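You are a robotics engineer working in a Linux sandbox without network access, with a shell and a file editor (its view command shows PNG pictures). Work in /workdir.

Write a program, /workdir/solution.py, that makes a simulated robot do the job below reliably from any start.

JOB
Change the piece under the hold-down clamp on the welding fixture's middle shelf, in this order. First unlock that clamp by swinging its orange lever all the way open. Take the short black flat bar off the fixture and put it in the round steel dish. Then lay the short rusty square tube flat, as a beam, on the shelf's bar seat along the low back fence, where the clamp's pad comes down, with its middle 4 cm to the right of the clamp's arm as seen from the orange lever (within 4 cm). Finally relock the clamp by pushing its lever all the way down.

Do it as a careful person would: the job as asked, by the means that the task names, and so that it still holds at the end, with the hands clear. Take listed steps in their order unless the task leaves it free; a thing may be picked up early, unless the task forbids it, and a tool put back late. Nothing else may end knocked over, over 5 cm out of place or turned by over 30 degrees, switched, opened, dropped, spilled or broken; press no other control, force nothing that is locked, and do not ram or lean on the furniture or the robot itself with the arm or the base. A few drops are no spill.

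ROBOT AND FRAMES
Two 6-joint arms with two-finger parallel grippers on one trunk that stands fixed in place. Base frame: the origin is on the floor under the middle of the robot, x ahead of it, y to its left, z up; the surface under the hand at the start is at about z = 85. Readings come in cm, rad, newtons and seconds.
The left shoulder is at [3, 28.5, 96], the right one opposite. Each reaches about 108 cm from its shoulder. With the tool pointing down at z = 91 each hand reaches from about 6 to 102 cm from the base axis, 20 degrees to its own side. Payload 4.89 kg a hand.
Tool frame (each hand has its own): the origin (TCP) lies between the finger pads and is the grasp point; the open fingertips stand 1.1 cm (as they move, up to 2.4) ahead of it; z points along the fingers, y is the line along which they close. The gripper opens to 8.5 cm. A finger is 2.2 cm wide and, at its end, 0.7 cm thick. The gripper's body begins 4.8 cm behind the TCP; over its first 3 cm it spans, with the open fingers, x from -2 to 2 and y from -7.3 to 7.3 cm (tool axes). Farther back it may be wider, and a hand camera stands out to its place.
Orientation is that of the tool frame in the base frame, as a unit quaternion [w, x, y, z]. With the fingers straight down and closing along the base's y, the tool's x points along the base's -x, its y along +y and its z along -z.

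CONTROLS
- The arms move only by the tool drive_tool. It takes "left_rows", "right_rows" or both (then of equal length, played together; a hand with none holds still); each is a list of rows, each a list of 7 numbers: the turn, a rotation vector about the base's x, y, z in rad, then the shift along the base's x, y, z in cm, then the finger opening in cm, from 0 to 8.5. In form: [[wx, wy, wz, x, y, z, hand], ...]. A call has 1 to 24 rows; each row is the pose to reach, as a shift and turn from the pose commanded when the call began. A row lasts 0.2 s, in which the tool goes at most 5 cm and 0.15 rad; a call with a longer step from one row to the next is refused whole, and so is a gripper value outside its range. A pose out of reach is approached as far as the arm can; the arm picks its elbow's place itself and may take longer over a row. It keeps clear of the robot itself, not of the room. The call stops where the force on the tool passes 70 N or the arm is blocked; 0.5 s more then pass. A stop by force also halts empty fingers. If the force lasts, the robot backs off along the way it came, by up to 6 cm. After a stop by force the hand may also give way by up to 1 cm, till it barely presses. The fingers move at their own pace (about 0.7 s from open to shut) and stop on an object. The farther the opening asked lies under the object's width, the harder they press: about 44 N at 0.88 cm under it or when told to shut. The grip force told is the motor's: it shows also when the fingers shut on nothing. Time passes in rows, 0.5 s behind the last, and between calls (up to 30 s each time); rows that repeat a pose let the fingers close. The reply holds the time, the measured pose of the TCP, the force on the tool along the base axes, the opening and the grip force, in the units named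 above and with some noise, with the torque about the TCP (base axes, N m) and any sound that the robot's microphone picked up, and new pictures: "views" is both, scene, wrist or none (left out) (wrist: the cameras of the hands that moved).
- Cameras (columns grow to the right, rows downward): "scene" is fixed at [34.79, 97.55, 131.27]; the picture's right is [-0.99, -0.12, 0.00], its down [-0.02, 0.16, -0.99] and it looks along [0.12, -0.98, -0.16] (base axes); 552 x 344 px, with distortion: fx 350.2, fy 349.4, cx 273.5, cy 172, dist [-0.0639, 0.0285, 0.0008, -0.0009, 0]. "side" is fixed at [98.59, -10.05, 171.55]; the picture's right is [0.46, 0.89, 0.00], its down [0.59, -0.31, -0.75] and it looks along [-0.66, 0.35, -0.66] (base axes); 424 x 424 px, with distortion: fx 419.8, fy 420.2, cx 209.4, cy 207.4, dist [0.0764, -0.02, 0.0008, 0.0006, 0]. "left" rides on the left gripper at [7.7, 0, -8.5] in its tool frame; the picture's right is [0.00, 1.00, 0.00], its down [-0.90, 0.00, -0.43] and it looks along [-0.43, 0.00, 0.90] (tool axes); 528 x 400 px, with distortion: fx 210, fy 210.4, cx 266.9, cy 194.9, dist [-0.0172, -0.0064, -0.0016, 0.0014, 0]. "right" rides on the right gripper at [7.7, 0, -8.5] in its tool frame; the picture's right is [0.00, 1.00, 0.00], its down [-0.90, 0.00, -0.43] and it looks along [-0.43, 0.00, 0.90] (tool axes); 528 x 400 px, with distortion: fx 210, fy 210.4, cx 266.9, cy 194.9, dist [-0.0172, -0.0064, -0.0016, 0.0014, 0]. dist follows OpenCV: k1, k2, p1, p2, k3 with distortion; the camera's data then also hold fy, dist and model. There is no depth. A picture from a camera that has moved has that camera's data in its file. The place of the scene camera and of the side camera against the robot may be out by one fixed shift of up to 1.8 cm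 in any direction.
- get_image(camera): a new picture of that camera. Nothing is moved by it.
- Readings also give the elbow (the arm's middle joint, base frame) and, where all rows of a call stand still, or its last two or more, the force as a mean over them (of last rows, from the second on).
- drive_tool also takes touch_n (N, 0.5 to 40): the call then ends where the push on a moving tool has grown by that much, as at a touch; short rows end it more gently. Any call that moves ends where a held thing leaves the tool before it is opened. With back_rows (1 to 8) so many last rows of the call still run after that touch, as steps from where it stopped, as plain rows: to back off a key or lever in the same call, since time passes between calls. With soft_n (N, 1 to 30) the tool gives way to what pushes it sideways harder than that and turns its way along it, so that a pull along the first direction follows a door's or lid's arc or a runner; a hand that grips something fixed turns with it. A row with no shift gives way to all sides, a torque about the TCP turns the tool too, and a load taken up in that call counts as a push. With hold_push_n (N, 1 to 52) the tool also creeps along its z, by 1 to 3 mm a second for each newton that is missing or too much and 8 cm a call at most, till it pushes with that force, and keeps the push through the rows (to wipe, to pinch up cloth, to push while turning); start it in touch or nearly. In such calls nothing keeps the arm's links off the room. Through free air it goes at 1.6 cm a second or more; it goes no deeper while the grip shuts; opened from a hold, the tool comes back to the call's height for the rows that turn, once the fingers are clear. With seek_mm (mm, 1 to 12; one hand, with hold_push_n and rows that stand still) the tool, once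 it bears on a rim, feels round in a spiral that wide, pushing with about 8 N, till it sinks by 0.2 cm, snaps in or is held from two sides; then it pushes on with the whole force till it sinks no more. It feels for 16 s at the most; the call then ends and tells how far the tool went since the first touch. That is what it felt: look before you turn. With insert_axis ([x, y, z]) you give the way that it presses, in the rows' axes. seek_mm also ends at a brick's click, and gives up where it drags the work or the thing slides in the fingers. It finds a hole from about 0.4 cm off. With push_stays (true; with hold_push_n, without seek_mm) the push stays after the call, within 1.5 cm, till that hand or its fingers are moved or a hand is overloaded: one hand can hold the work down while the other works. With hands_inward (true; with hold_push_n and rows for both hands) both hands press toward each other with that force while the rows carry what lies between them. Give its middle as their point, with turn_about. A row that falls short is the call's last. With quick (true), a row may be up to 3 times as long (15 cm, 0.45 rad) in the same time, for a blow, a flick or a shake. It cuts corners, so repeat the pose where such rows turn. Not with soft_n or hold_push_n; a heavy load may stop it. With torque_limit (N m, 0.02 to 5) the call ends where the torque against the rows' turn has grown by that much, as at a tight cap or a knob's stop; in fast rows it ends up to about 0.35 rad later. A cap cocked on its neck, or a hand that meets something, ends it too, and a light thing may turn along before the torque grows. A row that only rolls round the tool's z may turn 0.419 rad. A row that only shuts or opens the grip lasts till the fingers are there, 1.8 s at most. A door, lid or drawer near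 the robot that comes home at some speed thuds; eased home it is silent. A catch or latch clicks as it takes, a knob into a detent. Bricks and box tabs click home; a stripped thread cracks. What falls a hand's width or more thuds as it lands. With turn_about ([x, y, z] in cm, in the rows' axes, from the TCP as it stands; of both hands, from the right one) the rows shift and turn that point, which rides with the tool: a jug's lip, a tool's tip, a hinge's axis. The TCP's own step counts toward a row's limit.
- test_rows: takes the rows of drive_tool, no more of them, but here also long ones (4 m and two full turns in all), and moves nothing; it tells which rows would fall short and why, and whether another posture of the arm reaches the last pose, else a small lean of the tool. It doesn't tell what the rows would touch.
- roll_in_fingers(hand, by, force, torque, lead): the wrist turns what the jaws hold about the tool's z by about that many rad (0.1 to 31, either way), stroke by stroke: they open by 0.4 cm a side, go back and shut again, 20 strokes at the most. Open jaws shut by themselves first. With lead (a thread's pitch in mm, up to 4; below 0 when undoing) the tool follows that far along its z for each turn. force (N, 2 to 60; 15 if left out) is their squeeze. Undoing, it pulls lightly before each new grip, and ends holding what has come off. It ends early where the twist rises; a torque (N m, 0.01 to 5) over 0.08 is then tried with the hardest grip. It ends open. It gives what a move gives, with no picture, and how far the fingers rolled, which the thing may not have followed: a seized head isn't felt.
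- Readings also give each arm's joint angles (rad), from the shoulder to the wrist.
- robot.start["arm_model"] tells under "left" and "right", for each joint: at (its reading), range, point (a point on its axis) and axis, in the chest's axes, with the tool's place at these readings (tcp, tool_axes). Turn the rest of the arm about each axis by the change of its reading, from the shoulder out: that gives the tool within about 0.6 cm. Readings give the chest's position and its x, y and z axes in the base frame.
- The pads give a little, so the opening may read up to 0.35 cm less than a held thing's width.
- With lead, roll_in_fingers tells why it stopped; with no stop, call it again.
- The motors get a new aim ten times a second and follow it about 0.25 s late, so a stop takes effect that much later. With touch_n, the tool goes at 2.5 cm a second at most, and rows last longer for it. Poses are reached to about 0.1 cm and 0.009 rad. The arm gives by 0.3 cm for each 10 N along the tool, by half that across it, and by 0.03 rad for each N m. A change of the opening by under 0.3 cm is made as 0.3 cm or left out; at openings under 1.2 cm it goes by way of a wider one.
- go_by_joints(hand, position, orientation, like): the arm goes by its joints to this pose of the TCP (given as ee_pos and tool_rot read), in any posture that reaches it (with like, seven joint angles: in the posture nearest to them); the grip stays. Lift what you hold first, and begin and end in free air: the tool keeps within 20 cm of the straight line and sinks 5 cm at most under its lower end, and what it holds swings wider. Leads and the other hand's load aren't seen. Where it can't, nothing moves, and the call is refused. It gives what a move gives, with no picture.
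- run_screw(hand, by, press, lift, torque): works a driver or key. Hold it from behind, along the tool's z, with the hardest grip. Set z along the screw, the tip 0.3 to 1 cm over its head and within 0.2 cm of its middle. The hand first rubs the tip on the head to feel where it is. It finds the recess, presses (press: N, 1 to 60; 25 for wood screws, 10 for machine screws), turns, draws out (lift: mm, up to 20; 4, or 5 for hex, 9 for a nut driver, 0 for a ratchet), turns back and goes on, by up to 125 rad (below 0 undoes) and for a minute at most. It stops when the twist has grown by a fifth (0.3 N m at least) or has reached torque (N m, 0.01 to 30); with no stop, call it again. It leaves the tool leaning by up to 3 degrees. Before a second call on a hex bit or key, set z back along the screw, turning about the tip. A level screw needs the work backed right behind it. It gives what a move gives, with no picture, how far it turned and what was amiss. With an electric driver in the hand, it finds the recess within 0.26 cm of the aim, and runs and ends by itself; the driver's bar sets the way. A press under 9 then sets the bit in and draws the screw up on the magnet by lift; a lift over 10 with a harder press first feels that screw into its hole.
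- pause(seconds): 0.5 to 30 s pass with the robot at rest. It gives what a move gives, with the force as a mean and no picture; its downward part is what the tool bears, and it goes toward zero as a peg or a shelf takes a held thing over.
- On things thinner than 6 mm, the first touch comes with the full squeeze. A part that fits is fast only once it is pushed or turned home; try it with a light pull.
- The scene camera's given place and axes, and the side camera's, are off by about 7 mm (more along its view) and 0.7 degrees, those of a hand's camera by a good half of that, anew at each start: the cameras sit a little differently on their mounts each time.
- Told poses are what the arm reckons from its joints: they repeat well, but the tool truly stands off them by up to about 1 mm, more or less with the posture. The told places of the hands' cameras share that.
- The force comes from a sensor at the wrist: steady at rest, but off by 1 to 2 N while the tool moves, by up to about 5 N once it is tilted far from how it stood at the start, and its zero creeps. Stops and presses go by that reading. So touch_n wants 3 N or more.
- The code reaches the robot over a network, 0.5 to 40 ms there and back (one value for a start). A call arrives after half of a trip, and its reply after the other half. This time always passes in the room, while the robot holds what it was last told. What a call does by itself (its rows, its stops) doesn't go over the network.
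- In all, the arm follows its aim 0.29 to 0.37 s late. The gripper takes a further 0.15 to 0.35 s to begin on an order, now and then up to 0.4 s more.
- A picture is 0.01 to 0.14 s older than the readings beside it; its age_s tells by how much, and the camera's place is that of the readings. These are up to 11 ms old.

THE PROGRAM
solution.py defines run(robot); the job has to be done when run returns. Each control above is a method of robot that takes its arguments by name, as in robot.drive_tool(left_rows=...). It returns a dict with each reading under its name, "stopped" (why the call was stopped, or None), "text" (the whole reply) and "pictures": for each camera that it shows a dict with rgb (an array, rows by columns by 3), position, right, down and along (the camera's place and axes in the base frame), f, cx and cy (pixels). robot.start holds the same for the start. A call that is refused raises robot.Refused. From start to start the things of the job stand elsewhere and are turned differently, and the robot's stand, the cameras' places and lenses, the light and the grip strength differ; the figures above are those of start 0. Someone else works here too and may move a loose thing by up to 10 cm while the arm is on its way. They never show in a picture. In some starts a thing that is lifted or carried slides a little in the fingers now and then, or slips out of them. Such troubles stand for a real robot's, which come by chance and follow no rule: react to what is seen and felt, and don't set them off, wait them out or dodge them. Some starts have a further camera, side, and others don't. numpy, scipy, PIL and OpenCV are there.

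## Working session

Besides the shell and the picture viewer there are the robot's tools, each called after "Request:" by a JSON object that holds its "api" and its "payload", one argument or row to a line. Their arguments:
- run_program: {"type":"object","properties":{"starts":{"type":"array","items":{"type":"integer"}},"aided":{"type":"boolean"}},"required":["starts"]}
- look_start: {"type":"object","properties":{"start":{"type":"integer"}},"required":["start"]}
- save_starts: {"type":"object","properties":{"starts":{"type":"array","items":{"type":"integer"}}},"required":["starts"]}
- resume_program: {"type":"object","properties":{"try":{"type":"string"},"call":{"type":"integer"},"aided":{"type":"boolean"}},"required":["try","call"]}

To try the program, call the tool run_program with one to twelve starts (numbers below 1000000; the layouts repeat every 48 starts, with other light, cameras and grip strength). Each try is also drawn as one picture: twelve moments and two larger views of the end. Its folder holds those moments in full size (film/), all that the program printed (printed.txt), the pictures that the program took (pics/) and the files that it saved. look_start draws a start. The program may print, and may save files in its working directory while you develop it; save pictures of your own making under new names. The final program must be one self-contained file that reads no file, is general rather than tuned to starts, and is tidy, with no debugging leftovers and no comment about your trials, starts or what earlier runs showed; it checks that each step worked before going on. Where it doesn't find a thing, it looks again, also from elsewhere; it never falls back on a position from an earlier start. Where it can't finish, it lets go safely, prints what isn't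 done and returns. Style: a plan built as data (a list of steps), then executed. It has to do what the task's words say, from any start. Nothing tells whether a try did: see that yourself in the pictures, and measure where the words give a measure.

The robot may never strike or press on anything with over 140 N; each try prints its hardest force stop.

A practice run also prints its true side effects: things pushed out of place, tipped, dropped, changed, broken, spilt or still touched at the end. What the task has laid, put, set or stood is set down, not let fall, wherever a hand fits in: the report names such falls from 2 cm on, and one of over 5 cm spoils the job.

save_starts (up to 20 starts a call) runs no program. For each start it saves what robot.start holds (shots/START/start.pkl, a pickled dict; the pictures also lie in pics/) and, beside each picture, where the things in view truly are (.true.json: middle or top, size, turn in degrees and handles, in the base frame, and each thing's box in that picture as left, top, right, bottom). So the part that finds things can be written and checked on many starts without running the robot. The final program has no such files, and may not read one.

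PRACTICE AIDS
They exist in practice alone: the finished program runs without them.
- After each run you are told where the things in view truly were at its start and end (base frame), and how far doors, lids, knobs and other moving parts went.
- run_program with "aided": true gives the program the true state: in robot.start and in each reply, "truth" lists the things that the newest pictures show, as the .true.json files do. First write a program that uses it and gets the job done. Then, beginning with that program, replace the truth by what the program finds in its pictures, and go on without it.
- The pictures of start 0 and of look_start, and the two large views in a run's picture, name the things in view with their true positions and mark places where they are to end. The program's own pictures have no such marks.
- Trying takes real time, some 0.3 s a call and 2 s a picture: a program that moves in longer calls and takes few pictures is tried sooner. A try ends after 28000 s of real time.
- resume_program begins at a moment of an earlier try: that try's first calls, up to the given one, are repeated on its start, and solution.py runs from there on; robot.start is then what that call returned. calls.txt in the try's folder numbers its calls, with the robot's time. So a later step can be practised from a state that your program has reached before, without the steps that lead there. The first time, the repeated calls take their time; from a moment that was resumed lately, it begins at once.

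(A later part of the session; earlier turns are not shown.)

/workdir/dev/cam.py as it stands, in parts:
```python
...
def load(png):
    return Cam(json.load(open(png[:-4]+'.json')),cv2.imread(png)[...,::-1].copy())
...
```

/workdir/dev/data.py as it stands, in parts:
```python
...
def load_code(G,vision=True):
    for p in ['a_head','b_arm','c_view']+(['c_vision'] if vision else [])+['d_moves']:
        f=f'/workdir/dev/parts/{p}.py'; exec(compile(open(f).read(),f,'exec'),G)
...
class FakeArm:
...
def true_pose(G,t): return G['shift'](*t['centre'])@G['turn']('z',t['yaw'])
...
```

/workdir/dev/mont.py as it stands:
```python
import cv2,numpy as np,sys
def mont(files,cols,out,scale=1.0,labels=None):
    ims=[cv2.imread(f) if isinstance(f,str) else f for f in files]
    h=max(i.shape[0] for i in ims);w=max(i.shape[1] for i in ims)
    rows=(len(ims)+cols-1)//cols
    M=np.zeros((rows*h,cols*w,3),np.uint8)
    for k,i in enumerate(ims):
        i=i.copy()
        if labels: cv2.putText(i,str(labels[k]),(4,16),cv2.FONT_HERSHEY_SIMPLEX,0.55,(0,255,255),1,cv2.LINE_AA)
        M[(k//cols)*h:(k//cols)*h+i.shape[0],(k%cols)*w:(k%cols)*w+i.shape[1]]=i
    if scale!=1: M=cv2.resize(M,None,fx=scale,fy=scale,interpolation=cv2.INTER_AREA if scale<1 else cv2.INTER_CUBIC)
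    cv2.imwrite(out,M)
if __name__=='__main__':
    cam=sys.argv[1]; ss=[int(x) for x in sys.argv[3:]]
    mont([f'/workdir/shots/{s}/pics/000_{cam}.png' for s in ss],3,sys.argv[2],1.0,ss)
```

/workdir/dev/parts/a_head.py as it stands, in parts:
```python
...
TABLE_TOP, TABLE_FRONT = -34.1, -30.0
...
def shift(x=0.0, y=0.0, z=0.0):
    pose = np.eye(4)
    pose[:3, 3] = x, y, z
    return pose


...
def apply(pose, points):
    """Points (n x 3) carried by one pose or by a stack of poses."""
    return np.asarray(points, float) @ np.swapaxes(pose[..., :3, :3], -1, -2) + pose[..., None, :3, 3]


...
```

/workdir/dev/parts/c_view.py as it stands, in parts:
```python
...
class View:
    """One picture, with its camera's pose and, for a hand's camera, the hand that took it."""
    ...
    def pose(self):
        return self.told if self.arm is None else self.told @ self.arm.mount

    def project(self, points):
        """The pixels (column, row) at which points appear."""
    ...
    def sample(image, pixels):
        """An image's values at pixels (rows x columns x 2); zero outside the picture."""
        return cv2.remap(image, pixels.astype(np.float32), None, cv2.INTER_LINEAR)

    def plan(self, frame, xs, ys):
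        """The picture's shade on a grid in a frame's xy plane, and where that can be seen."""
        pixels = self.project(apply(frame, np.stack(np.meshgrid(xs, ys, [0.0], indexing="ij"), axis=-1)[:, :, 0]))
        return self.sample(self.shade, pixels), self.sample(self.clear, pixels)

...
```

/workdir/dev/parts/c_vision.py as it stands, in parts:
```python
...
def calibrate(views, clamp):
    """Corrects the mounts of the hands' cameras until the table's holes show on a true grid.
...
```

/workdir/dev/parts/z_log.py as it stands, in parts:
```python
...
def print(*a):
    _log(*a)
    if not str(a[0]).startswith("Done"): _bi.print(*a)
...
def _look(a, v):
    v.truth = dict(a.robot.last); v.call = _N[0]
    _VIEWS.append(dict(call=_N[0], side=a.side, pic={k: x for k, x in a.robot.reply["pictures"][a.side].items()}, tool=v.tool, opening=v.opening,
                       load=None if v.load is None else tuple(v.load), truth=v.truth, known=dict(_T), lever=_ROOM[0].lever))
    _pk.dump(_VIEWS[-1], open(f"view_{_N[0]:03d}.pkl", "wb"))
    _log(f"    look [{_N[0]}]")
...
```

Request:
{"api": "run_program", "payload": {
  "starts": [1,2,4,6,8,9,10,12,19,37],
  "aided": true
}}

```text
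start 1: the program crashed; ended at 0 s after 1 calls; force stops 0; side effects: none; picture: runs/015_start1/film.png
truly, at the start (base frame, cm): middle clamp lever middle [47.8, 13.8, 116.8], turned to -0.0 degrees (shut 0.0, open 58.0); flat bar middle [64.0, 10.0, 112.9], turned -90.0 degrees; steel parts dish middle [33.0, -8.5, 87.1], turned 17.0 degrees; rusty tube end middle [40.8, 18.6, 86.3], turned -148.0 degrees; crossbar seat top [65.4, 15.1, 112.3], turned -90.0 degrees; right clamp bar middle [61.3, -16.0, 138.7], turned to 0.0 degrees (shut -1.0, open 82.0); right push clamp plunger middle [66.1, -15.6, 133.5], slid to 0.0 (shut -0.1, open 1.4); right push clamp lever middle [64.7, -23.6, 133.5], turned to 0.0 degrees (shut 0.0, open 98.0); right clamp lever middle [62.9, -29.5, 138.7], turned to -0.0 degrees (shut 0.0, open 58.0); middle clamp bar middle [61.4, 13.8, 118.2], turned to -0.0 degrees (shut -1.0, open 82.0); left clamp bar middle [61.3, 46.2, 138.1], turned to 0.0 degrees (shut -1.0, open 82.0); left push clamp lever middle [62.1, 48.6, 133.6], turned to 98.0 degrees (shut 0.0, open 98.0); left push clamp plunger middle [66.1, 47.0, 133.6], slid to 1.21 (shut -0.1, open 1.4); foot plate middle [65.9, -12.6, 104.8], turned -90.0 degrees
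truly, at the end (base frame, cm): middle clamp lever middle [47.8, 13.8, 116.8], turned to -0.0 degrees (shut 0.0, open 58.0); flat bar middle [64.0, 10.0, 112.9], turned -90.0 degrees; steel parts dish middle [33.0, -8.5, 87.1], turned 17.0 degrees; rusty tube end middle [40.8, 18.6, 86.3], turned -148.0 degrees; crossbar seat top [65.4, 15.1, 112.3], turned -90.0 degrees; right clamp bar middle [61.3, -16.0, 138.7], turned to 0.0 degrees (shut -1.0, open 82.0); right push clamp plunger middle [66.1, -15.6, 133.5], slid to 0.0 (shut -0.1, open 1.4); right push clamp lever middle [64.7, -23.6, 133.5], turned to 0.0 degrees (shut 0.0, open 98.0); right clamp lever middle [62.9, -29.5, 138.7], turned to -0.0 degrees (shut 0.0, open 58.0); middle clamp bar middle [61.4, 13.8, 118.2], turned to -0.0 degrees (shut -1.0, open 82.0); left clamp bar middle [61.3, 46.2, 138.1], turned to 0.0 degrees (shut -1.0, open 82.0); left push clamp lever middle [62.1, 48.6, 133.6], turned to 98.0 degrees (shut 0.0, open 98.0); left push clamp plunger middle [66.1, 47.0, 133.6], slid to 1.21 (shut -0.1, open 1.4); foot plate middle [65.9, -12.6, 104.8], turned -90.0 degrees
truly, parts that move: middle clamp lever turns from 0 (shut) to 58 (open) degrees: -0 at the start, -0 to -0 on the way, -0 at the end; right clamp bar turns from -1 (shut) to 82 (open) degrees: 0 at the start, 0 to 0 on the way, 0 at the end; right push clamp plunger slides from -1 (shut) to 14 (open) mm: 0 at the start, 0 to 0 on the way, 0 at the end; right push clamp lever turns from 0 (shut) to 98 (open) degrees: 0 at the start, 0 to 0 on the way, 0 at the end; right clamp lever turns from 0 (shut) to 58 (open) degrees: -0 at the start, -0 to -0 on the way, -0 at the end; middle clamp bar turns from -1 (shut) to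 82 (open) degrees: -0 at the start, -0 to -0 on the way, -0 at the end; left clamp bar turns from -1 (shut) to 82 (open) degrees: 0 at the start, 0 to 0 on the way, 0 at the end; left push clamp lever turns from 0 (shut) to 98 (open) degrees: 98 at the start, 98 to 98 on the way, 98 at the end
Traceback (most recent call last):
  File "solution.py", line 1248, in run
    _run(spy)
    ~~~~^^^^^
  File "solution.py", line 1178, in run
    if not carry_out(cell, step):
           ~~~~~~~~~^^^^^^^^^^^^
  File "solution.py", line 1168, in carry_out
    step.act(cell)
    ~~~~~~~~^^^^^^
  File "solution.py", line 1149, in <lambda>
    Step("find the fixture", lambda cell: cell.eyes.find_fixture(), lambda cell: cell.eyes.measured, 3),
                                          ~~~~~~~~~~~~~~~~~~~~~~^^
  File "solution.py", line 815, in find_fixture
    views = [arm.look() for arm in room.arms]
             ~~~~~~~~^^
  File "solution.py", line 1215, in new
    r = old(self, *a, **k); after(self, r, *a, **k); return r
                            ~~~~~^^^^^^^^^^^^^^^^^^
  File "solution.py", line 1223, in _look
    _VIEWS.append(dict(call=_N[0], side=a.side, pic={k: x for k, x in a.robot.reply["pictures"][a.side].items()}, tool=v.tool, opening=v.opening,
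                                                                                                                                       ^^^^^^^^^
AttributeError: 'View' object has no attribute 'opening'

start 2: the program crashed; ended at 0 s after 1 calls; force stops 0; side effects: none; picture: runs/015_start2/film.png
truly, at the start (base frame, cm): middle clamp lever middle [57.8, 23.8, 116.8], turned to -0.0 degrees (shut 0.0, open 58.0); flat bar middle [74.0, 20.0, 112.9], turned -90.0 degrees; steel parts dish middle [45.1, -18.6, 87.1], turned -150.0 degrees; rusty tube end middle [51.7, 12.7, 86.3], turned -15.0 degrees; crossbar seat top [75.4, 25.1, 112.3], turned -90.0 degrees; right clamp bar middle [71.3, -6.0, 138.7], turned to 0.0 degrees (shut -1.0, open 82.0); right push clamp lever middle [74.7, -13.6, 133.5], turned to 0.0 degrees (shut 0.0, open 98.0); middle clamp bar middle [71.4, 23.8, 118.2], turned to -0.0 degrees (shut -1.0, open 82.0); left clamp bar middle [71.3, 56.2, 138.1], turned to 0.0 degrees (shut -1.0, open 82.0)
truly, at the end (base frame, cm): middle clamp lever middle [57.8, 23.8, 116.8], turned to -0.0 degrees (shut 0.0, open 58.0); flat bar middle [74.0, 20.0, 112.9], turned -90.0 degrees; steel parts dish middle [45.1, -18.6, 87.1], turned -150.0 degrees; rusty tube end middle [51.7, 12.7, 86.3], turned -15.0 degrees; crossbar seat top [75.4, 25.1, 112.3], turned -90.0 degrees; right clamp bar middle [71.3, -6.0, 138.7], turned to 0.0 degrees (shut -1.0, open 82.0); right push clamp lever middle [74.7, -13.6, 133.5], turned to 0.0 degrees (shut 0.0, open 98.0); middle clamp bar middle [71.4, 23.8, 118.2], turned to -0.0 degrees (shut -1.0, open 82.0); left clamp bar middle [71.3, 56.2, 138.1], turned to 0.0 degrees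 (shut -1.0, open 82.0)
truly, parts that move: middle clamp lever turns from 0 (shut) to 58 (open) degrees: -0 at the start, -0 to -0 on the way, -0 at the end; right clamp bar turns from -1 (shut) to 82 (open) degrees: 0 at the start, 0 to 0 on the way, 0 at the end; right push clamp lever turns from 0 (shut) to 98 (open) degrees: 0 at the start, 0 to 0 on the way, 0 at the end; middle clamp bar turns from -1 (shut) to 82 (open) degrees: -0 at the start, -0 to -0 on the way, -0 at the end; left clamp bar turns from -1 (shut) to 82 (open) degrees: 0 at the start, 0 to 0 on the way, 0 at the end
Traceback (most recent call last):
  File "solution.py", line 1248, in run
    _run(spy)
    ~~~~^^^^^
  File "solution.py", line 1178, in run
    if not carry_out(cell, step):
           ~~~~~~~~~^^^^^^^^^^^^
  File "solution.py", line 1168, in carry_out
    step.act(cell)
    ~~~~~~~~^^^^^^
  File "solution.py", line 1149, in <lambda>
    Step("find the fixture", lambda cell: cell.eyes.find_fixture(), lambda cell: cell.eyes.measured, 3),
                                          ~~~~~~~~~~~~~~~~~~~~~~^^
  File "solution.py", line 815, in find_fixture
    views = [arm.look() for arm in room.arms]
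             ~~~~~~~~^^
  File "solution.py", line 1215, in new
    r = old(self, *a, **k); after(self, r, *a, **k); return r
                            ~~~~~^^^^^^^^^^^^^^^^^^
  File "solution.py", line 1223, in _look
    _VIEWS.append(dict(call=_N[0], side=a.side, pic={k: x for k, x in a.robot.reply["pictures"][a.side].items()}, tool=v.tool, opening=v.opening,
                                                                                                                                       ^^^^^^^^^
AttributeError: 'View' object has no attribute 'opening'

start 4: the program crashed; ended at 0 s after 1 calls; force stops 0; side effects: none; picture: runs/015_start4/film.png
truly, at the start (base frame, cm): middle clamp lever middle [47.8, 23.8, 116.8], turned to -0.0 degrees (shut 0.0, open 58.0); flat bar middle [64.0, 20.0, 112.9], turned -90.0 degrees; steel parts dish middle [37.7, -11.4, 87.1], turned -76.0 degrees; rusty tube end middle [41.6, 8.0, 86.3], turned -75.0 degrees; crossbar seat top [65.4, 25.1, 112.3], turned -90.0 degrees; right clamp bar middle [61.3, -6.0, 138.7], turned to 0.0 degrees (shut -1.0, open 82.0); right push clamp plunger middle [66.1, -5.6, 133.5], slid to 0.0 (shut -0.1, open 1.4); right push clamp lever middle [64.7, -13.6, 133.5], turned to 0.0 degrees (shut 0.0, open 98.0); right clamp lever middle [62.9, -19.5, 138.7], turned to -0.0 degrees (shut 0.0, open 58.0); left clamp bar middle [61.3, 56.2, 138.1], turned to 0.0 degrees (shut -1.0, open 82.0); middle clamp bar middle [61.4, 23.8, 118.2], turned to -0.0 degrees (shut -1.0, open 82.0); left push clamp lever middle [62.1, 58.6, 133.6], turned to 98.0 degrees (shut 0.0, open 98.0); left push clamp plunger middle [66.1, 57.0, 133.6], slid to 1.21 (shut -0.1, open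 1.4); foot plate middle [65.9, -2.6, 104.8], turned -90.0 degrees
truly, at the end (base frame, cm): middle clamp lever middle [47.8, 23.8, 116.8], turned to -0.0 degrees (shut 0.0, open 58.0); flat bar middle [64.0, 20.0, 112.9], turned -90.0 degrees; steel parts dish middle [37.7, -11.4, 87.1], turned -76.0 degrees; rusty tube end middle [41.6, 8.0, 86.3], turned -75.0 degrees; crossbar seat top [65.4, 25.1, 112.3], turned -90.0 degrees; right clamp bar middle [61.3, -6.0, 138.7], turned to 0.0 degrees (shut -1.0, open 82.0); right push clamp plunger middle [66.1, -5.6, 133.5], slid to 0.0 (shut -0.1, open 1.4); right push clamp lever middle [64.7, -13.6, 133.5], turned to 0.0 degrees (shut 0.0, open 98.0); right clamp lever middle [62.9, -19.5, 138.7], turned to -0.0 degrees (shut 0.0, open 58.0); left clamp bar middle [61.3, 56.2, 138.1], turned to 0.0 degrees (shut -1.0, open 82.0); middle clamp bar middle [61.4, 23.8, 118.2], turned to -0.0 degrees (shut -1.0, open 82.0); left push clamp lever middle [62.1, 58.6, 133.6], turned to 98.0 degrees (shut 0.0, open 98.0); left push clamp plunger middle [66.1, 57.0, 133.6], slid to 1.21 (shut -0.1, open 1.4); foot plate middle [65.9, -2.6, 104.8], turned -90.0 degrees
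truly, parts that move: middle clamp lever turns from 0 (shut) to 58 (open) degrees: -0 at the start, -0 to -0 on the way, -0 at the end; right clamp bar turns from -1 (shut) to 82 (open) degrees: 0 at the start, 0 to 0 on the way, 0 at the end; right push clamp plunger slides from -1 (shut) to 14 (open) mm: 0 at the start, 0 to 0 on the way, 0 at the end; right push clamp lever turns from 0 (shut) to 98 (open) degrees: 0 at the start, 0 to 0 on the way, 0 at the end; right clamp lever turns from 0 (shut) to 58 (open) degrees: -0 at the start, -0 to -0 on the way, -0 at the end; left clamp bar turns from -1 (shut) to 82 (open) degrees: 0 at the start, 0 to 0 on the way, 0 at the end; middle clamp bar turns from -1 (shut) to 82 (open) degrees: -0 at the start, -0 to -0 on the way, -0 at the end; left push clamp lever turns from 0 (shut) to 98 (open) degrees: 98 at the start, 98 to 98 on the way, 98 at the end
Traceback (most recent call last):
  File "solution.py", line 1248, in run
    _run(spy)
    ~~~~^^^^^
  File "solution.py", line 1178, in run
    if not carry_out(cell, step):
           ~~~~~~~~~^^^^^^^^^^^^
  File "solution.py", line 1168, in carry_out
    step.act(cell)
    ~~~~~~~~^^^^^^
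  File "solution.py", line 1149, in <lambda>
    Step("find the fixture", lambda cell: cell.eyes.find_fixture(), lambda cell: cell.eyes.measured, 3),
                                          ~~~~~~~~~~~~~~~~~~~~~~^^
  File "solution.py", line 815, in find_fixture
    views = [arm.look() for arm in room.arms]
             ~~~~~~~~^^
  File "solution.py", line 1215, in new
    r = old(self, *a, **k); after(self, r, *a, **k); return r
                            ~~~~~^^^^^^^^^^^^^^^^^^
  File "solution.py", line 1223, in _look
    _VIEWS.append(dict(call=_N[0], side=a.side, pic={k: x for k, x in a.robot.reply["pictures"][a.side].items()}, tool=v.tool, opening=v.opening,
                                                                                                                                       ^^^^^^^^^
AttributeError: 'View' object has no attribute 'opening'

start 6: the program crashed; ended at 0 s after 1 calls; force stops 0; side effects: none; picture: runs/015_start6/film.png
truly, at the start (base frame, cm): middle clamp lever middle [72.8, 18.8, 116.8], turned to -0.0 degrees (shut 0.0, open 58.0); flat bar middle [89.0, 15.0, 112.9], turned -90.0 degrees; steel parts dish middle [57.2, -27.5, 87.1], turned 7.0 degrees; rusty tube end middle [60.8, 24.1, 86.3], turned -89.0 degrees; crossbar seat top [90.4, 20.1, 112.3], turned -90.0 degrees
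truly, at the end (base frame, cm): middle clamp lever middle [72.8, 18.8, 116.8], turned to -0.0 degrees (shut 0.0, open 58.0); flat bar middle [89.0, 15.0, 112.9], turned -90.0 degrees; steel parts dish middle [57.2, -27.5, 87.1], turned 7.0 degrees; rusty tube end middle [60.8, 24.1, 86.3], turned -89.0 degrees; crossbar seat top [90.4, 20.1, 112.3], turned -90.0 degrees
truly, parts that move: middle clamp lever turns from 0 (shut) to 58 (open) degrees: -0 at the start, -0 to -0 on the way, -0 at the end
Traceback (most recent call last):
  File "solution.py", line 1248, in run
    _run(spy)
    ~~~~^^^^^
  File "solution.py", line 1178, in run
    if not carry_out(cell, step):
           ~~~~~~~~~^^^^^^^^^^^^
  File "solution.py", line 1168, in carry_out
    step.act(cell)
    ~~~~~~~~^^^^^^
  File "solution.py", line 1149, in <lambda>
    Step("find the fixture", lambda cell: cell.eyes.find_fixture(), lambda cell: cell.eyes.measured, 3),
                                          ~~~~~~~~~~~~~~~~~~~~~~^^
  File "solution.py", line 815, in find_fixture
    views = [arm.look() for arm in room.arms]
             ~~~~~~~~^^
  File "solution.py", line 1215, in new
    r = old(self, *a, **k); after(self, r, *a, **k); return r
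                            ~~~~~^^^^^^^^^^^^^^^^^^
  File "solution.py", line 1223, in _look
    _VIEWS.append(dict(call=_N[0], side=a.side, pic={k: x for k, x in a.robot.reply["pictures"][a.side].items()}, tool=v.tool, opening=v.opening,
                                                                                                                                       ^^^^^^^^^
AttributeError: 'View' object has no attribute 'opening'

start 8: the program crashed; ended at 0 s after 1 calls; force stops 0; side effects: none; picture: runs/015_start8/film.png
truly, at the start (base frame, cm): middle clamp lever middle [42.8, 23.8, 116.8], turned to -0.0 degrees (shut 0.0, open 58.0); flat bar middle [59.0, 20.0, 112.9], turned -90.0 degrees; steel parts dish middle [32.7, -20.9, 87.1], turned 171.0 degrees; rusty tube end middle [30.9, 17.7, 86.3], turned -72.0 degrees; crossbar seat top [60.4, 25.1, 112.3], turned -90.0 degrees; right clamp bar middle [56.3, -6.0, 138.7], turned to 0.0 degrees (shut -1.0, open 82.0); right push clamp plunger middle [61.1, -5.6, 133.5], slid to 0.0 (shut -0.1, open 1.4); right clamp lever middle [57.9, -19.5, 138.7], turned to -0.0 degrees (shut 0.0, open 58.0); middle clamp bar middle [56.4, 23.8, 118.2], turned to -0.0 degrees (shut -1.0, open 82.0); left clamp bar middle [56.3, 56.2, 138.1], turned to 0.0 degrees (shut -1.0, open 82.0); left push clamp lever middle [57.1, 58.6, 133.6], turned to 98.0 degrees (shut 0.0, open 98.0); left push clamp plunger middle [61.1, 57.0, 133.6], slid to 1.21 (shut -0.1, open 1.4); foot plate middle [60.9, -2.6, 104.8], turned -90.0 degrees; welding fixture middle [58.7, 24.8, 115.6], turned -90.0 degrees; left clamp lever middle [57.9, 69.7, 138.1], turned to -0.0 degrees (shut 0.0, open 58.0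)
truly, at the end (base frame, cm): middle clamp lever middle [42.8, 23.8, 116.8], turned to -0.0 degrees (shut 0.0, open 58.0); flat bar middle [59.0, 20.0, 112.9], turned -90.0 degrees; steel parts dish middle [32.7, -20.9, 87.1], turned 171.0 degrees; rusty tube end middle [30.9, 17.7, 86.3], turned -72.0 degrees; crossbar seat top [60.4, 25.1, 112.3], turned -90.0 degrees; right clamp bar middle [56.3, -6.0, 138.7], turned to 0.0 degrees (shut -1.0, open 82.0); right push clamp plunger middle [61.1, -5.6, 133.5], slid to 0.0 (shut -0.1, open 1.4); right clamp lever middle [57.9, -19.5, 138.7], turned to -0.0 degrees (shut 0.0, open 58.0); middle clamp bar middle [56.4, 23.8, 118.2], turned to -0.0 degrees (shut -1.0, open 82.0); left clamp bar middle [56.3, 56.2, 138.1], turned to 0.0 degrees (shut -1.0, open 82.0); left push clamp lever middle [57.1, 58.6, 133.6], turned to 98.0 degrees (shut 0.0, open 98.0); left push clamp plunger middle [61.1, 57.0, 133.6], slid to 1.21 (shut -0.1, open 1.4); foot plate middle [60.9, -2.6, 104.8], turned -90.0 degrees; welding fixture middle [58.7, 24.8, 115.6], turned -90.0 degrees; left clamp lever middle [57.9, 69.7, 138.1], turned to -0.0 degrees (shut 0.0, open 58.0)
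truly, parts that move: middle clamp lever turns from 0 (shut) to 58 (open) degrees: -0 at the start, -0 to -0 on the way, -0 at the end; right clamp bar turns from -1 (shut) to 82 (open) degrees: 0 at the start, 0 to 0 on the way, 0 at the end; right push clamp plunger slides from -1 (shut) to 14 (open) mm: 0 at the start, 0 to 0 on the way, 0 at the end; right clamp lever turns from 0 (shut) to 58 (open) degrees: -0 at the start, -0 to -0 on the way, -0 at the end; middle clamp bar turns from -1 (shut) to 82 (open) degrees: -0 at the start, -0 to -0 on the way, -0 at the end; left clamp bar turns from -1 (shut) to 82 (open) degrees: 0 at the start, 0 to 0 on the way, 0 at the end; left push clamp lever turns from 0 (shut) to 98 (open) degrees: 98 at the start, 98 to 98 on the way, 98 at the end; left push clamp plunger slides from -1 (shut) to 14 (open) mm: 12.1 at the start, 12.1 to 12.1 on the way, 12.1 at the end
Traceback (most recent call last):
  File "solution.py", line 1248, in run
    _run(spy)
    ~~~~^^^^^
  File "solution.py", line 1178, in run
    if not carry_out(cell, step):
           ~~~~~~~~~^^^^^^^^^^^^
  File "solution.py", line 1168, in carry_out
    step.act(cell)
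    ~~~~~~~~^^^^^^
  File "solution.py", line 1149, in <lambda>
    Step("find the fixture", lambda cell: cell.eyes.find_fixture(), lambda cell: cell.eyes.measured, 3),
                                          ~~~~~~~~~~~~~~~~~~~~~~^^
  File "solution.py", line 815, in find_fixture
    views = [arm.look() for arm in room.arms]
             ~~~~~~~~^^
  File "solution.py", line 1215, in new
    r = old(self, *a, **k); after(self, r, *a, **k); return r
                            ~~~~~^^^^^^^^^^^^^^^^^^
  File "solution.py", line 1223, in _look
    _VIEWS.append(dict(call=_N[0], side=a.side, pic={k: x for k, x in a.robot.reply["pictures"][a.side].items()}, tool=v.tool, opening=v.opening,
                                                                                                                                       ^^^^^^^^^
AttributeError: 'View' object has no attribute 'opening'

start 9: the program crashed; ended at 0 s after 1 calls; force stops 0; side effects: none; picture: runs/015_start9/film.png
truly, at the start (base frame, cm): middle clamp lever middle [52.8, 18.8, 116.8], turned to -0.0 degrees (shut 0.0, open 58.0); flat bar middle [69.0, 15.0, 112.9], turned -90.0 degrees; steel parts dish middle [38.5, -14.8, 87.1], turned 178.0 degrees; rusty tube end middle [34.2, 17.8, 86.3], turned -63.0 degrees; crossbar seat top [70.4, 20.1, 112.3], turned -90.0 degrees; right clamp bar middle [66.3, -11.0, 138.7], turned to 0.0 degrees (shut -1.0, open 82.0); right push clamp lever middle [69.7, -18.6, 133.5], turned to 0.0 degrees (shut 0.0, open 98.0); right clamp lever middle [67.9, -24.5, 138.7], turned to -0.0 degrees (shut 0.0, open 58.0); left clamp bar middle [66.3, 51.2, 138.1], turned to 0.0 degrees (shut -1.0, open 82.0); left push clamp lever middle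 [67.1, 53.6, 133.6], turned to 98.0 degrees (shut 0.0, open 98.0); middle clamp bar middle [66.4, 18.8, 118.2], turned to -0.0 degrees (shut -1.0, open 82.0); left push clamp plunger middle [71.1, 52.0, 133.6], slid to 1.21 (shut -0.1, open 1.4)
truly, at the end (base frame, cm): middle clamp lever middle [52.8, 18.8, 116.8], turned to -0.0 degrees (shut 0.0, open 58.0); flat bar middle [69.0, 15.0, 112.9], turned -90.0 degrees; steel parts dish middle [38.5, -14.8, 87.1], turned 178.0 degrees; rusty tube end middle [34.2, 17.8, 86.3], turned -63.0 degrees; crossbar seat top [70.4, 20.1, 112.3], turned -90.0 degrees; right clamp bar middle [66.3, -11.0, 138.7], turned to 0.0 degrees (shut -1.0, open 82.0); right push clamp lever middle [69.7, -18.6, 133.5], turned to 0.0 degrees (shut 0.0, open 98.0); right clamp lever middle [67.9, -24.5, 138.7], turned to -0.0 degrees (shut 0.0, open 58.0); left clamp bar middle [66.3, 51.2, 138.1], turned to 0.0 degrees (shut -1.0, open 82.0); left push clamp lever middle [67.1, 53.6, 133.6], turned to 98.0 degrees (shut 0.0, open 98.0); middle clamp bar middle [66.4, 18.8, 118.2], turned to -0.0 degrees (shut -1.0, open 82.0); left push clamp plunger middle [71.1, 52.0, 133.6], slid to 1.21 (shut -0.1, open 1.4)
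truly, parts that move: middle clamp lever turns from 0 (shut) to 58 (open) degrees: -0 at the start, -0 to -0 on the way, -0 at the end; right clamp bar turns from -1 (shut) to 82 (open) degrees: 0 at the start, 0 to 0 on the way, 0 at the end; right push clamp lever turns from 0 (shut) to 98 (open) degrees: 0 at the start, 0 to 0 on the way, 0 at the end; right clamp lever turns from 0 (shut) to 58 (open) degrees: -0 at the start, -0 to -0 on the way, -0 at the end; left clamp bar turns from -1 (shut) to 82 (open) degrees: 0 at the start, 0 to 0 on the way, 0 at the end; left push clamp lever turns from 0 (shut) to 98 (open) degrees: 98 at the start, 98 to 98 on the way, 98 at the end; middle clamp bar turns from -1 (shut) to 82 (open) degrees: -0 at the start, -0 to -0 on the way, -0 at the end; left push clamp plunger slides from -1 (shut) to 14 (open) mm: 12.1 at the start, 12.1 to 12.1 on the way, 12.1 at the end
Traceback (most recent call last):
  File "solution.py", line 1248, in run
    _run(spy)
    ~~~~^^^^^
  File "solution.py", line 1178, in run
    if not carry_out(cell, step):
           ~~~~~~~~~^^^^^^^^^^^^
  File "solution.py", line 1168, in carry_out
    step.act(cell)
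    ~~~~~~~~^^^^^^
  File "solution.py", line 1149, in <lambda>
    Step("find the fixture", lambda cell: cell.eyes.find_fixture(), lambda cell: cell.eyes.measured, 3),
                                          ~~~~~~~~~~~~~~~~~~~~~~^^
  File "solution.py", line 815, in find_fixture
    views = [arm.look() for arm in room.arms]
             ~~~~~~~~^^
  File "solution.py", line 1215, in new
    r = old(self, *a, **k); after(self, r, *a, **k); return r
                            ~~~~~^^^^^^^^^^^^^^^^^^
  File "solution.py", line 1223, in _look
    _VIEWS.append(dict(call=_N[0], side=a.side, pic={k: x for k, x in a.robot.reply["pictures"][a.side].items()}, tool=v.tool, opening=v.opening,
                                                                                                                                       ^^^^^^^^^
AttributeError: 'View' object has no attribute 'opening'

start 10: the program crashed; ended at 0 s after 1 calls; force stops 0; side effects: none; picture: runs/015_start10/film.png
truly, at the start (base frame, cm): middle clamp lever middle [42.8, 18.8, 116.8], turned to -0.0 degrees (shut 0.0, open 58.0); flat bar middle [59.0, 15.0, 112.9], turned -90.0 degrees; steel parts dish middle [30.4, -18.5, 87.1], turned 69.0 degrees; rusty tube end middle [22.9, 2.0, 86.3], turned -95.0 degrees; crossbar seat top [60.4, 20.1, 112.3], turned -90.0 degrees; right push clamp lever middle [59.7, -18.6, 133.5], turned to 0.0 degrees (shut 0.0, open 98.0); right clamp lever middle [57.9, -24.5, 138.7], turned to -0.0 degrees (shut 0.0, open 58.0); left clamp bar middle [56.3, 51.2, 138.1], turned to 0.0 degrees (shut -1.0, open 82.0); middle clamp bar middle [56.4, 18.8, 118.2], turned to -0.0 degrees (shut -1.0, open 82.0); left push clamp plunger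 middle [61.1, 52.0, 133.6], slid to 1.21 (shut -0.1, open 1.4); foot plate middle [60.9, -7.6, 104.8], turned -90.0 degrees; foot plate middle [60.4, 46.8, 104.8], turned -90.0 degrees; welding fixture middle [58.7, 19.8, 115.6], turned -90.0 degrees
truly, at the end (base frame, cm): middle clamp lever middle [42.8, 18.8, 116.8], turned to -0.0 degrees (shut 0.0, open 58.0); flat bar middle [59.0, 15.0, 112.9], turned -90.0 degrees; steel parts dish middle [30.4, -18.5, 87.1], turned 69.0 degrees; rusty tube end middle [22.9, 2.0, 86.3], turned -95.0 degrees; crossbar seat top [60.4, 20.1, 112.3], turned -90.0 degrees; right push clamp lever middle [59.7, -18.6, 133.5], turned to 0.0 degrees (shut 0.0, open 98.0); right clamp lever middle [57.9, -24.5, 138.7], turned to -0.0 degrees (shut 0.0, open 58.0); left clamp bar middle [56.3, 51.2, 138.1], turned to 0.0 degrees (shut -1.0, open 82.0); middle clamp bar middle [56.4, 18.8, 118.2], turned to -0.0 degrees (shut -1.0, open 82.0); left push clamp plunger middle [61.1, 52.0, 133.6], slid to 1.21 (shut -0.1, open 1.4); foot plate middle [60.9, -7.6, 104.8], turned -90.0 degrees; foot plate middle [60.4, 46.8, 104.8], turned -90.0 degrees; welding fixture middle [58.7, 19.8, 115.6], turned -90.0 degrees
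truly, parts that move: middle clamp lever turns from 0 (shut) to 58 (open) degrees: -0 at the start, -0 to -0 on the way, -0 at the end; right push clamp lever turns from 0 (shut) to 98 (open) degrees: 0 at the start, 0 to 0 on the way, 0 at the end; right clamp lever turns from 0 (shut) to 58 (open) degrees: -0 at the start, -0 to -0 on the way, -0 at the end; left clamp bar turns from -1 (shut) to 82 (open) degrees: 0 at the start, 0 to 0 on the way, 0 at the end; middle clamp bar turns from -1 (shut) to 82 (open) degrees: -0 at the start, -0 to -0 on the way, -0 at the end; left push clamp plunger slides from -1 (shut) to 14 (open) mm: 12.1 at the start, 12.1 to 12.1 on the way, 12.1 at the end
Traceback (most recent call last):
  File "solution.py", line 1248, in run
    _run(spy)
    ~~~~^^^^^
  File "solution.py", line 1178, in run
    if not carry_out(cell, step):
           ~~~~~~~~~^^^^^^^^^^^^
  File "solution.py", line 1168, in carry_out
    step.act(cell)
    ~~~~~~~~^^^^^^
  File "solution.py", line 1149, in <lambda>
    Step("find the fixture", lambda cell: cell.eyes.find_fixture(), lambda cell: cell.eyes.measured, 3),
                                          ~~~~~~~~~~~~~~~~~~~~~~^^
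  File "solution.py", line 815, in find_fixture
    views = [arm.look() for arm in room.arms]
             ~~~~~~~~^^
  File "solution.py", line 1215, in new
    r = old(self, *a, **k); after(self, r, *a, **k); return r
                            ~~~~~^^^^^^^^^^^^^^^^^^
  File "solution.py", line 1223, in _look
    _VIEWS.append(dict(call=_N[0], side=a.side, pic={k: x for k, x in a.robot.reply["pictures"][a.side].items()}, tool=v.tool, opening=v.opening,
                                                                                                                                       ^^^^^^^^^
AttributeError: 'View' object has no attribute 'opening'

start 12: the program crashed; ended at 0 s after 1 calls; force stops 0; side effects: none; picture: runs/015_start12/film.png
truly, at the start (base frame, cm): middle clamp lever middle [62.8, 18.8, 116.8], turned to -0.0 degrees (shut 0.0, open 58.0); flat bar middle [79.0, 15.0, 112.9], turned -90.0 degrees; steel parts dish middle [47.5, -29.3, 87.1], turned -94.0 degrees; rusty tube end middle [46.7, 21.8, 86.3], turned -128.0 degrees; crossbar seat top [80.4, 20.1, 112.3], turned -90.0 degrees; right clamp bar middle [76.3, -11.0, 138.7], turned to 0.0 degrees (shut -1.0, open 82.0); right push clamp plunger middle [81.1, -10.6, 133.5], slid to 0.0 (shut -0.1, open 1.4); right push clamp lever middle [79.7, -18.6, 133.5], turned to 0.0 degrees (shut 0.0, open 98.0); right clamp lever middle [77.9, -24.5, 138.7], turned to -0.0 degrees (shut 0.0, open 58.0)
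truly, at the end (base frame, cm): middle clamp lever middle [62.8, 18.8, 116.8], turned to -0.0 degrees (shut 0.0, open 58.0); flat bar middle [79.0, 15.0, 112.9], turned -90.0 degrees; steel parts dish middle [47.5, -29.3, 87.1], turned -94.0 degrees; rusty tube end middle [46.7, 21.8, 86.3], turned -128.0 degrees; crossbar seat top [80.4, 20.1, 112.3], turned -90.0 degrees; right clamp bar middle [76.3, -11.0, 138.7], turned to 0.0 degrees (shut -1.0, open 82.0); right push clamp plunger middle [81.1, -10.6, 133.5], slid to 0.0 (shut -0.1, open 1.4); right push clamp lever middle [79.7, -18.6, 133.5], turned to 0.0 degrees (shut 0.0, open 98.0); right clamp lever middle [77.9, -24.5, 138.7], turned to -0.0 degrees (shut 0.0, open 58.0)
truly, parts that move: middle clamp lever turns from 0 (shut) to 58 (open) degrees: -0 at the start, -0 to -0 on the way, -0 at the end; right clamp bar turns from -1 (shut) to 82 (open) degrees: 0 at the start, 0 to 0 on the way, 0 at the end; right push clamp plunger slides from -1 (shut) to 14 (open) mm: 0 at the start, 0 to 0 on the way, 0 at the end; right push clamp lever turns from 0 (shut) to 98 (open) degrees: 0 at the start, 0 to 0 on the way, 0 at the end; right clamp lever turns from 0 (shut) to 58 (open) degrees: -0 at the start, -0 to -0 on the way, -0 at the end
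Traceback (most recent call last):
  File "solution.py", line 1248, in run
    _run(spy)
    ~~~~^^^^^
  File "solution.py", line 1178, in run
    if not carry_out(cell, step):
           ~~~~~~~~~^^^^^^^^^^^^
  File "solution.py", line 1168, in carry_out
    step.act(cell)
    ~~~~~~~~^^^^^^
  File "solution.py", line 1149, in <lambda>
    Step("find the fixture", lambda cell: cell.eyes.find_fixture(), lambda cell: cell.eyes.measured, 3),
                                          ~~~~~~~~~~~~~~~~~~~~~~^^
  File "solution.py", line 815, in find_fixture
    views = [arm.look() for arm in room.arms]
             ~~~~~~~~^^
  File "solution.py", line 1215, in new
    r = old(self, *a, **k); after(self, r, *a, **k); return r
                            ~~~~~^^^^^^^^^^^^^^^^^^
  File "solution.py", line 1223, in _look
    _VIEWS.append(dict(call=_N[0], side=a.side, pic={k: x for k, x in a.robot.reply["pictures"][a.side].items()}, tool=v.tool, opening=v.opening,
                                                                                                                                       ^^^^^^^^^
AttributeError: 'View' object has no attribute 'opening'

start 19: the program crashed; ended at 0 s after 1 calls; force stops 0; side effects: none; picture: runs/015_start19/film.png
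truly, at the start (base frame, cm): middle clamp lever middle [52.8, 28.8, 116.8], turned to -0.0 degrees (shut 0.0, open 58.0); flat bar middle [69.0, 25.0, 112.9], turned -90.0 degrees; steel parts dish middle [36.2, -18.6, 87.1], turned 80.0 degrees; rusty tube end middle [39.8, 8.1, 86.3], turned 10.0 degrees; crossbar seat top [70.4, 30.1, 112.3], turned -90.0 degrees; right clamp bar middle [66.3, -1.0, 138.7], turned to 0.0 degrees (shut -1.0, open 82.0); right push clamp lever middle [69.7, -8.6, 133.5], turned to 0.0 degrees (shut 0.0, open 98.0); right clamp lever middle [67.9, -14.5, 138.7], turned to -0.0 degrees (shut 0.0, open 58.0); middle clamp bar middle [66.4, 28.8, 118.2], turned to -0.0 degrees (shut -1.0, open 82.0); left clamp bar middle [66.3, 61.2, 138.1], turned to 0.0 degrees (shut -1.0, open 82.0)
truly, at the end (base frame, cm): middle clamp lever middle [52.8, 28.8, 116.8], turned to -0.0 degrees (shut 0.0, open 58.0); flat bar middle [69.0, 25.0, 112.9], turned -90.0 degrees; steel parts dish middle [36.2, -18.6, 87.1], turned 80.0 degrees; rusty tube end middle [39.8, 8.1, 86.3], turned 10.0 degrees; crossbar seat top [70.4, 30.1, 112.3], turned -90.0 degrees; right clamp bar middle [66.3, -1.0, 138.7], turned to 0.0 degrees (shut -1.0, open 82.0); right push clamp lever middle [69.7, -8.6, 133.5], turned to 0.0 degrees (shut 0.0, open 98.0); right clamp lever middle [67.9, -14.5, 138.7], turned to -0.0 degrees (shut 0.0, open 58.0); middle clamp bar middle [66.4, 28.8, 118.2], turned to -0.0 degrees (shut -1.0, open 82.0); left clamp bar middle [66.3, 61.2, 138.1], turned to 0.0 degrees (shut -1.0, open 82.0)
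truly, parts that move: middle clamp lever turns from 0 (shut) to 58 (open) degrees: -0 at the start, -0 to -0 on the way, -0 at the end; right clamp bar turns from -1 (shut) to 82 (open) degrees: 0 at the start, 0 to 0 on the way, 0 at the end; right push clamp lever turns from 0 (shut) to 98 (open) degrees: 0 at the start, 0 to 0 on the way, 0 at the end; right clamp lever turns from 0 (shut) to 58 (open) degrees: -0 at the start, -0 to -0 on the way, -0 at the end; middle clamp bar turns from -1 (shut) to 82 (open) degrees: -0 at the start, -0 to -0 on the way, -0 at the end; left clamp bar turns from -1 (shut) to 82 (open) degrees: 0 at the start, 0 to 0 on the way, 0 at the end
Traceback (most recent call last):
  File "solution.py", line 1248, in run
    _run(spy)
    ~~~~^^^^^
  File "solution.py", line 1178, in run
    if not carry_out(cell, step):
           ~~~~~~~~~^^^^^^^^^^^^
  File "solution.py", line 1168, in carry_out
    step.act(cell)
    ~~~~~~~~^^^^^^
  File "solution.py", line 1149, in <lambda>
    Step("find the fixture", lambda cell: cell.eyes.find_fixture(), lambda cell: cell.eyes.measured, 3),
                                          ~~~~~~~~~~~~~~~~~~~~~~^^
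  File "solution.py", line 815, in find_fixture
    views = [arm.look() for arm in room.arms]
             ~~~~~~~~^^
  File "solution.py", line 1215, in new
    r = old(self, *a, **k); after(self, r, *a, **k); return r
                            ~~~~~^^^^^^^^^^^^^^^^^^
  File "solution.py", line 1223, in _look
    _VIEWS.append(dict(call=_N[0], side=a.side, pic={k: x for k, x in a.robot.reply["pictures"][a.side].items()}, tool=v.tool, opening=v.opening,
                                                                                                                                       ^^^^^^^^^
AttributeError: 'View' object has no attribute 'opening'

start 37: the program crashed; ended at 0 s after 1 calls; force stops 0; side effects: none; picture: runs/015_start37/film.png
truly, at the start (base frame, cm): middle clamp lever middle [42.8, 8.8, 116.8], turned to -0.0 degrees (shut 0.0, open 58.0); flat bar middle [59.0, 5.0, 112.9], turned -90.0 degrees; steel parts dish middle [27.6, -15.0, 87.1], turned 105.0 degrees; rusty tube end middle [31.3, 11.9, 86.3], turned 36.0 degrees; crossbar seat top [60.4, 10.1, 112.3], turned -90.0 degrees; right clamp bar middle [56.3, -21.0, 138.7], turned to 0.0 degrees (shut -1.0, open 82.0); right push clamp plunger middle [61.1, -20.6, 133.5], slid to 0.0 (shut -0.1, open 1.4); right push clamp lever middle [59.7, -28.6, 133.5], turned to 0.0 degrees (shut 0.0, open 98.0); middle clamp bar middle [56.4, 8.8, 118.2], turned to -0.0 degrees (shut -1.0, open 82.0); right clamp lever middle [57.9, -34.5, 138.7], turned to -0.0 degrees (shut 0.0, open 58.0); left clamp bar middle [56.3, 41.2, 138.1], turned to 0.0 degrees (shut -1.0, open 82.0); left push clamp lever middle [57.1, 43.6, 133.6], turned to 98.0 degrees (shut 0.0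, open 98.0); left push clamp plunger middle [61.1, 42.0, 133.6], slid to 1.21 (shut -0.1, open 1.4); foot plate middle [60.9, -17.6, 104.8], turned -90.0 degrees; left clamp lever middle [57.9, 54.7, 138.1], turned to -0.0 degrees (shut 0.0, open 58.0); welding fixture middle [58.7, 9.8, 115.6], turned -90.0 degrees
truly, at the end (base frame, cm): middle clamp lever middle [42.8, 8.8, 116.8], turned to -0.0 degrees (shut 0.0, open 58.0); flat bar middle [59.0, 5.0, 112.9], turned -90.0 degrees; steel parts dish middle [27.6, -15.0, 87.1], turned 105.0 degrees; rusty tube end middle [31.3, 11.9, 86.3], turned 36.0 degrees; crossbar seat top [60.4, 10.1, 112.3], turned -90.0 degrees; right clamp bar middle [56.3, -21.0, 138.7], turned to 0.0 degrees (shut -1.0, open 82.0); right push clamp plunger middle [61.1, -20.6, 133.5], slid to 0.0 (shut -0.1, open 1.4); right push clamp lever middle [59.7, -28.6, 133.5], turned to 0.0 degrees (shut 0.0, open 98.0); middle clamp bar middle [56.4, 8.8, 118.2], turned to -0.0 degrees (shut -1.0, open 82.0); right clamp lever middle [57.9, -34.5, 138.7], turned to -0.0 degrees (shut 0.0, open 58.0); left clamp bar middle [56.3, 41.2, 138.1], turned to 0.0 degrees (shut -1.0, open 82.0); left push clamp lever middle [57.1, 43.6, 133.6], turned to 98.0 degrees (shut 0.0, open 98.0); left push clamp plunger middle [61.1, 42.0, 133.6], slid to 1.21 (shut -0.1, open 1.4); foot plate middle [60.9, -17.6, 104.8], turned -90.0 degrees; left clamp lever middle [57.9, 54.7, 138.1], turned to -0.0 degrees (shut 0.0, open 58.0); welding fixture middle [58.7, 9.8, 115.6], turned -90.0 degrees
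truly, parts that move: middle clamp lever turns from 0 (shut) to 58 (open) degrees: -0 at the start, -0 to -0 on the way, -0 at the end; right clamp bar turns from -1 (shut) to 82 (open) degrees: 0 at the start, 0 to 0 on the way, 0 at the end; right push clamp plunger slides from -1 (shut) to 14 (open) mm: 0 at the start, 0 to 0 on the way, 0 at the end; right push clamp lever turns from 0 (shut) to 98 (open) degrees: 0 at the start, 0 to 0 on the way, 0 at the end; middle clamp bar turns from -1 (shut) to 82 (open) degrees: -0 at the start, -0 to -0 on the way, -0 at the end; right clamp lever turns from 0 (shut) to 58 (open) degrees: -0 at the start, -0 to -0 on the way, -0 at the end; left clamp bar turns from -1 (shut) to 82 (open) degrees: 0 at the start, 0 to 0 on the way, 0 at the end; left push clamp lever turns from 0 (shut) to 98 (open) degrees: 98 at the start, 98 to 98 on the way, 98 at the end
Traceback (most recent call last):
  File "solution.py", line 1248, in run
    _run(spy)
    ~~~~^^^^^
  File "solution.py", line 1178, in run
    if not carry_out(cell, step):
           ~~~~~~~~~^^^^^^^^^^^^
  File "solution.py", line 1168, in carry_out
    step.act(cell)
    ~~~~~~~~^^^^^^
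  File "solution.py", line 1149, in <lambda>
    Step("find the fixture", lambda cell: cell.eyes.find_fixture(), lambda cell: cell.eyes.measured, 3),
                                          ~~~~~~~~~~~~~~~~~~~~~~^^
  File "solution.py", line 815, in find_fixture
    views = [arm.look() for arm in room.arms]
             ~~~~~~~~^^
  File "solution.py", line 1215, in new
    r = old(self, *a, **k); after(self, r, *a, **k); return r
                            ~~~~~^^^^^^^^^^^^^^^^^^
  File "solution.py", line 1223, in _look
    _VIEWS.append(dict(call=_N[0], side=a.side, pic={k: x for k, x in a.robot.reply["pictures"][a.side].items()}, tool=v.tool, opening=v.opening,
                                                                                                                                       ^^^^^^^^^
AttributeError: 'View' object has no attribute 'opening'
```

```bash
cd /workdir; rm -rf runs/015_*; sed -i 's/opening=v.opening,/opening=a.width,/; s/load=None if v.load is None else tuple(v.load)/load=None if a.load is None else tuple(a.load)/' dev/parts/z_log.py
cat > dev/t6.py <<'E'
import sys,json; sys.path.insert(0,'/workdir/dev')
from data import *
load_code(globals())
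A=[]
for s in list(range(52))+[96,97]:
    st=pickle.load(open(f'shots/{s}/start.pkl','rb'))
    for cam in ('left','right'):
        p=st['pictures'][cam]; T={t['name']:t for t in (lambda T:T if isinstance(T,list) else T.get('things',T))(json.load(open(f'shots/{s}/pics/000_{cam}.true.json')))}
        if 'rusty tube end' not in T or 'middle clamp lever' not in T: continue
        a=FakeArm(cam); w,x,y,z=st[cam+'_tool_rot']; a.pose=shift(*st[cam+'_ee_pos']); a.pose[:3,:3]=Rotation.from_quat([x,y,z,w]).as_matrix(); a.width=8.5
        v=View(p,a); c=shift(*T['middle clamp lever']['pivot'])
        try: calibrate([v],c)
        except Trouble: continue
        a.mount=np.eye(4)
        px=v.project(apply(true_pose(globals(),T['rusty tube end']),[(x,0,1.25) for x in np.linspace(-4,4,17)]))[None]
        if v.sample(v.clear,px).min()<1: continue
        tube=np.median(v.sample(v.shade,px)[0],0)
        sh,seen=v.plan(c@shift(z=TABLE_TOP),np.arange(-29,-1,.5),np.arange(-50,35,.5)); tab=np.median(sh[seen>.9],0)
        fin=np.median(v.shade[v.clear==0],0); allm=np.median(v.shade[v.clear>0],0)
        f=lambda q:[q.mean(),q[0]-q[2],q[0]-q[1]]
        A.append(f(tube)+f(tube-tab)+f(tube-fin)+f(tube-allm)+f(tab-fin))
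A=np.array(A); np.set_printoptions(precision=3); print(len(A))
for n,k in zip(['tube','tube-table','tube-fingers','tube-all','table-fingers'],range(0,15,3)): print(n,'mean',A[:,k:k+3].mean(0),'sd',A[:,k:k+3].std(0),'min',A[:,k:k+3].min(0),'max',A[:,k:k+3].max(0))
E
export OMP_NUM_THREADS=1 OPENBLAS_NUM_THREADS=1; python dev/t6.py
```

```text
105
tube mean [4.547 0.132 0.109] sd [0.11  0.05  0.026] min [4.23  0.024 0.05 ] max [4.879 0.256 0.182]
tube-table mean [0.014 0.075 0.052] sd [0.061 0.013 0.009] min [-0.163  0.042  0.028] max [0.133 0.106 0.071]
tube-fingers mean [0.349 0.179 0.121] sd [0.101 0.038 0.016] min [0.079 0.08  0.061] max [0.596 0.249 0.155]
tube-all mean [0.067 0.093 0.071] sd [0.085 0.017 0.011] min [-0.194  0.062  0.044] max [0.217 0.137 0.105]
table-fingers mean [0.334 0.104 0.069] sd [0.071 0.039 0.017] min [0.179 0.018 0.03 ] max [0.551 0.182 0.106]
```

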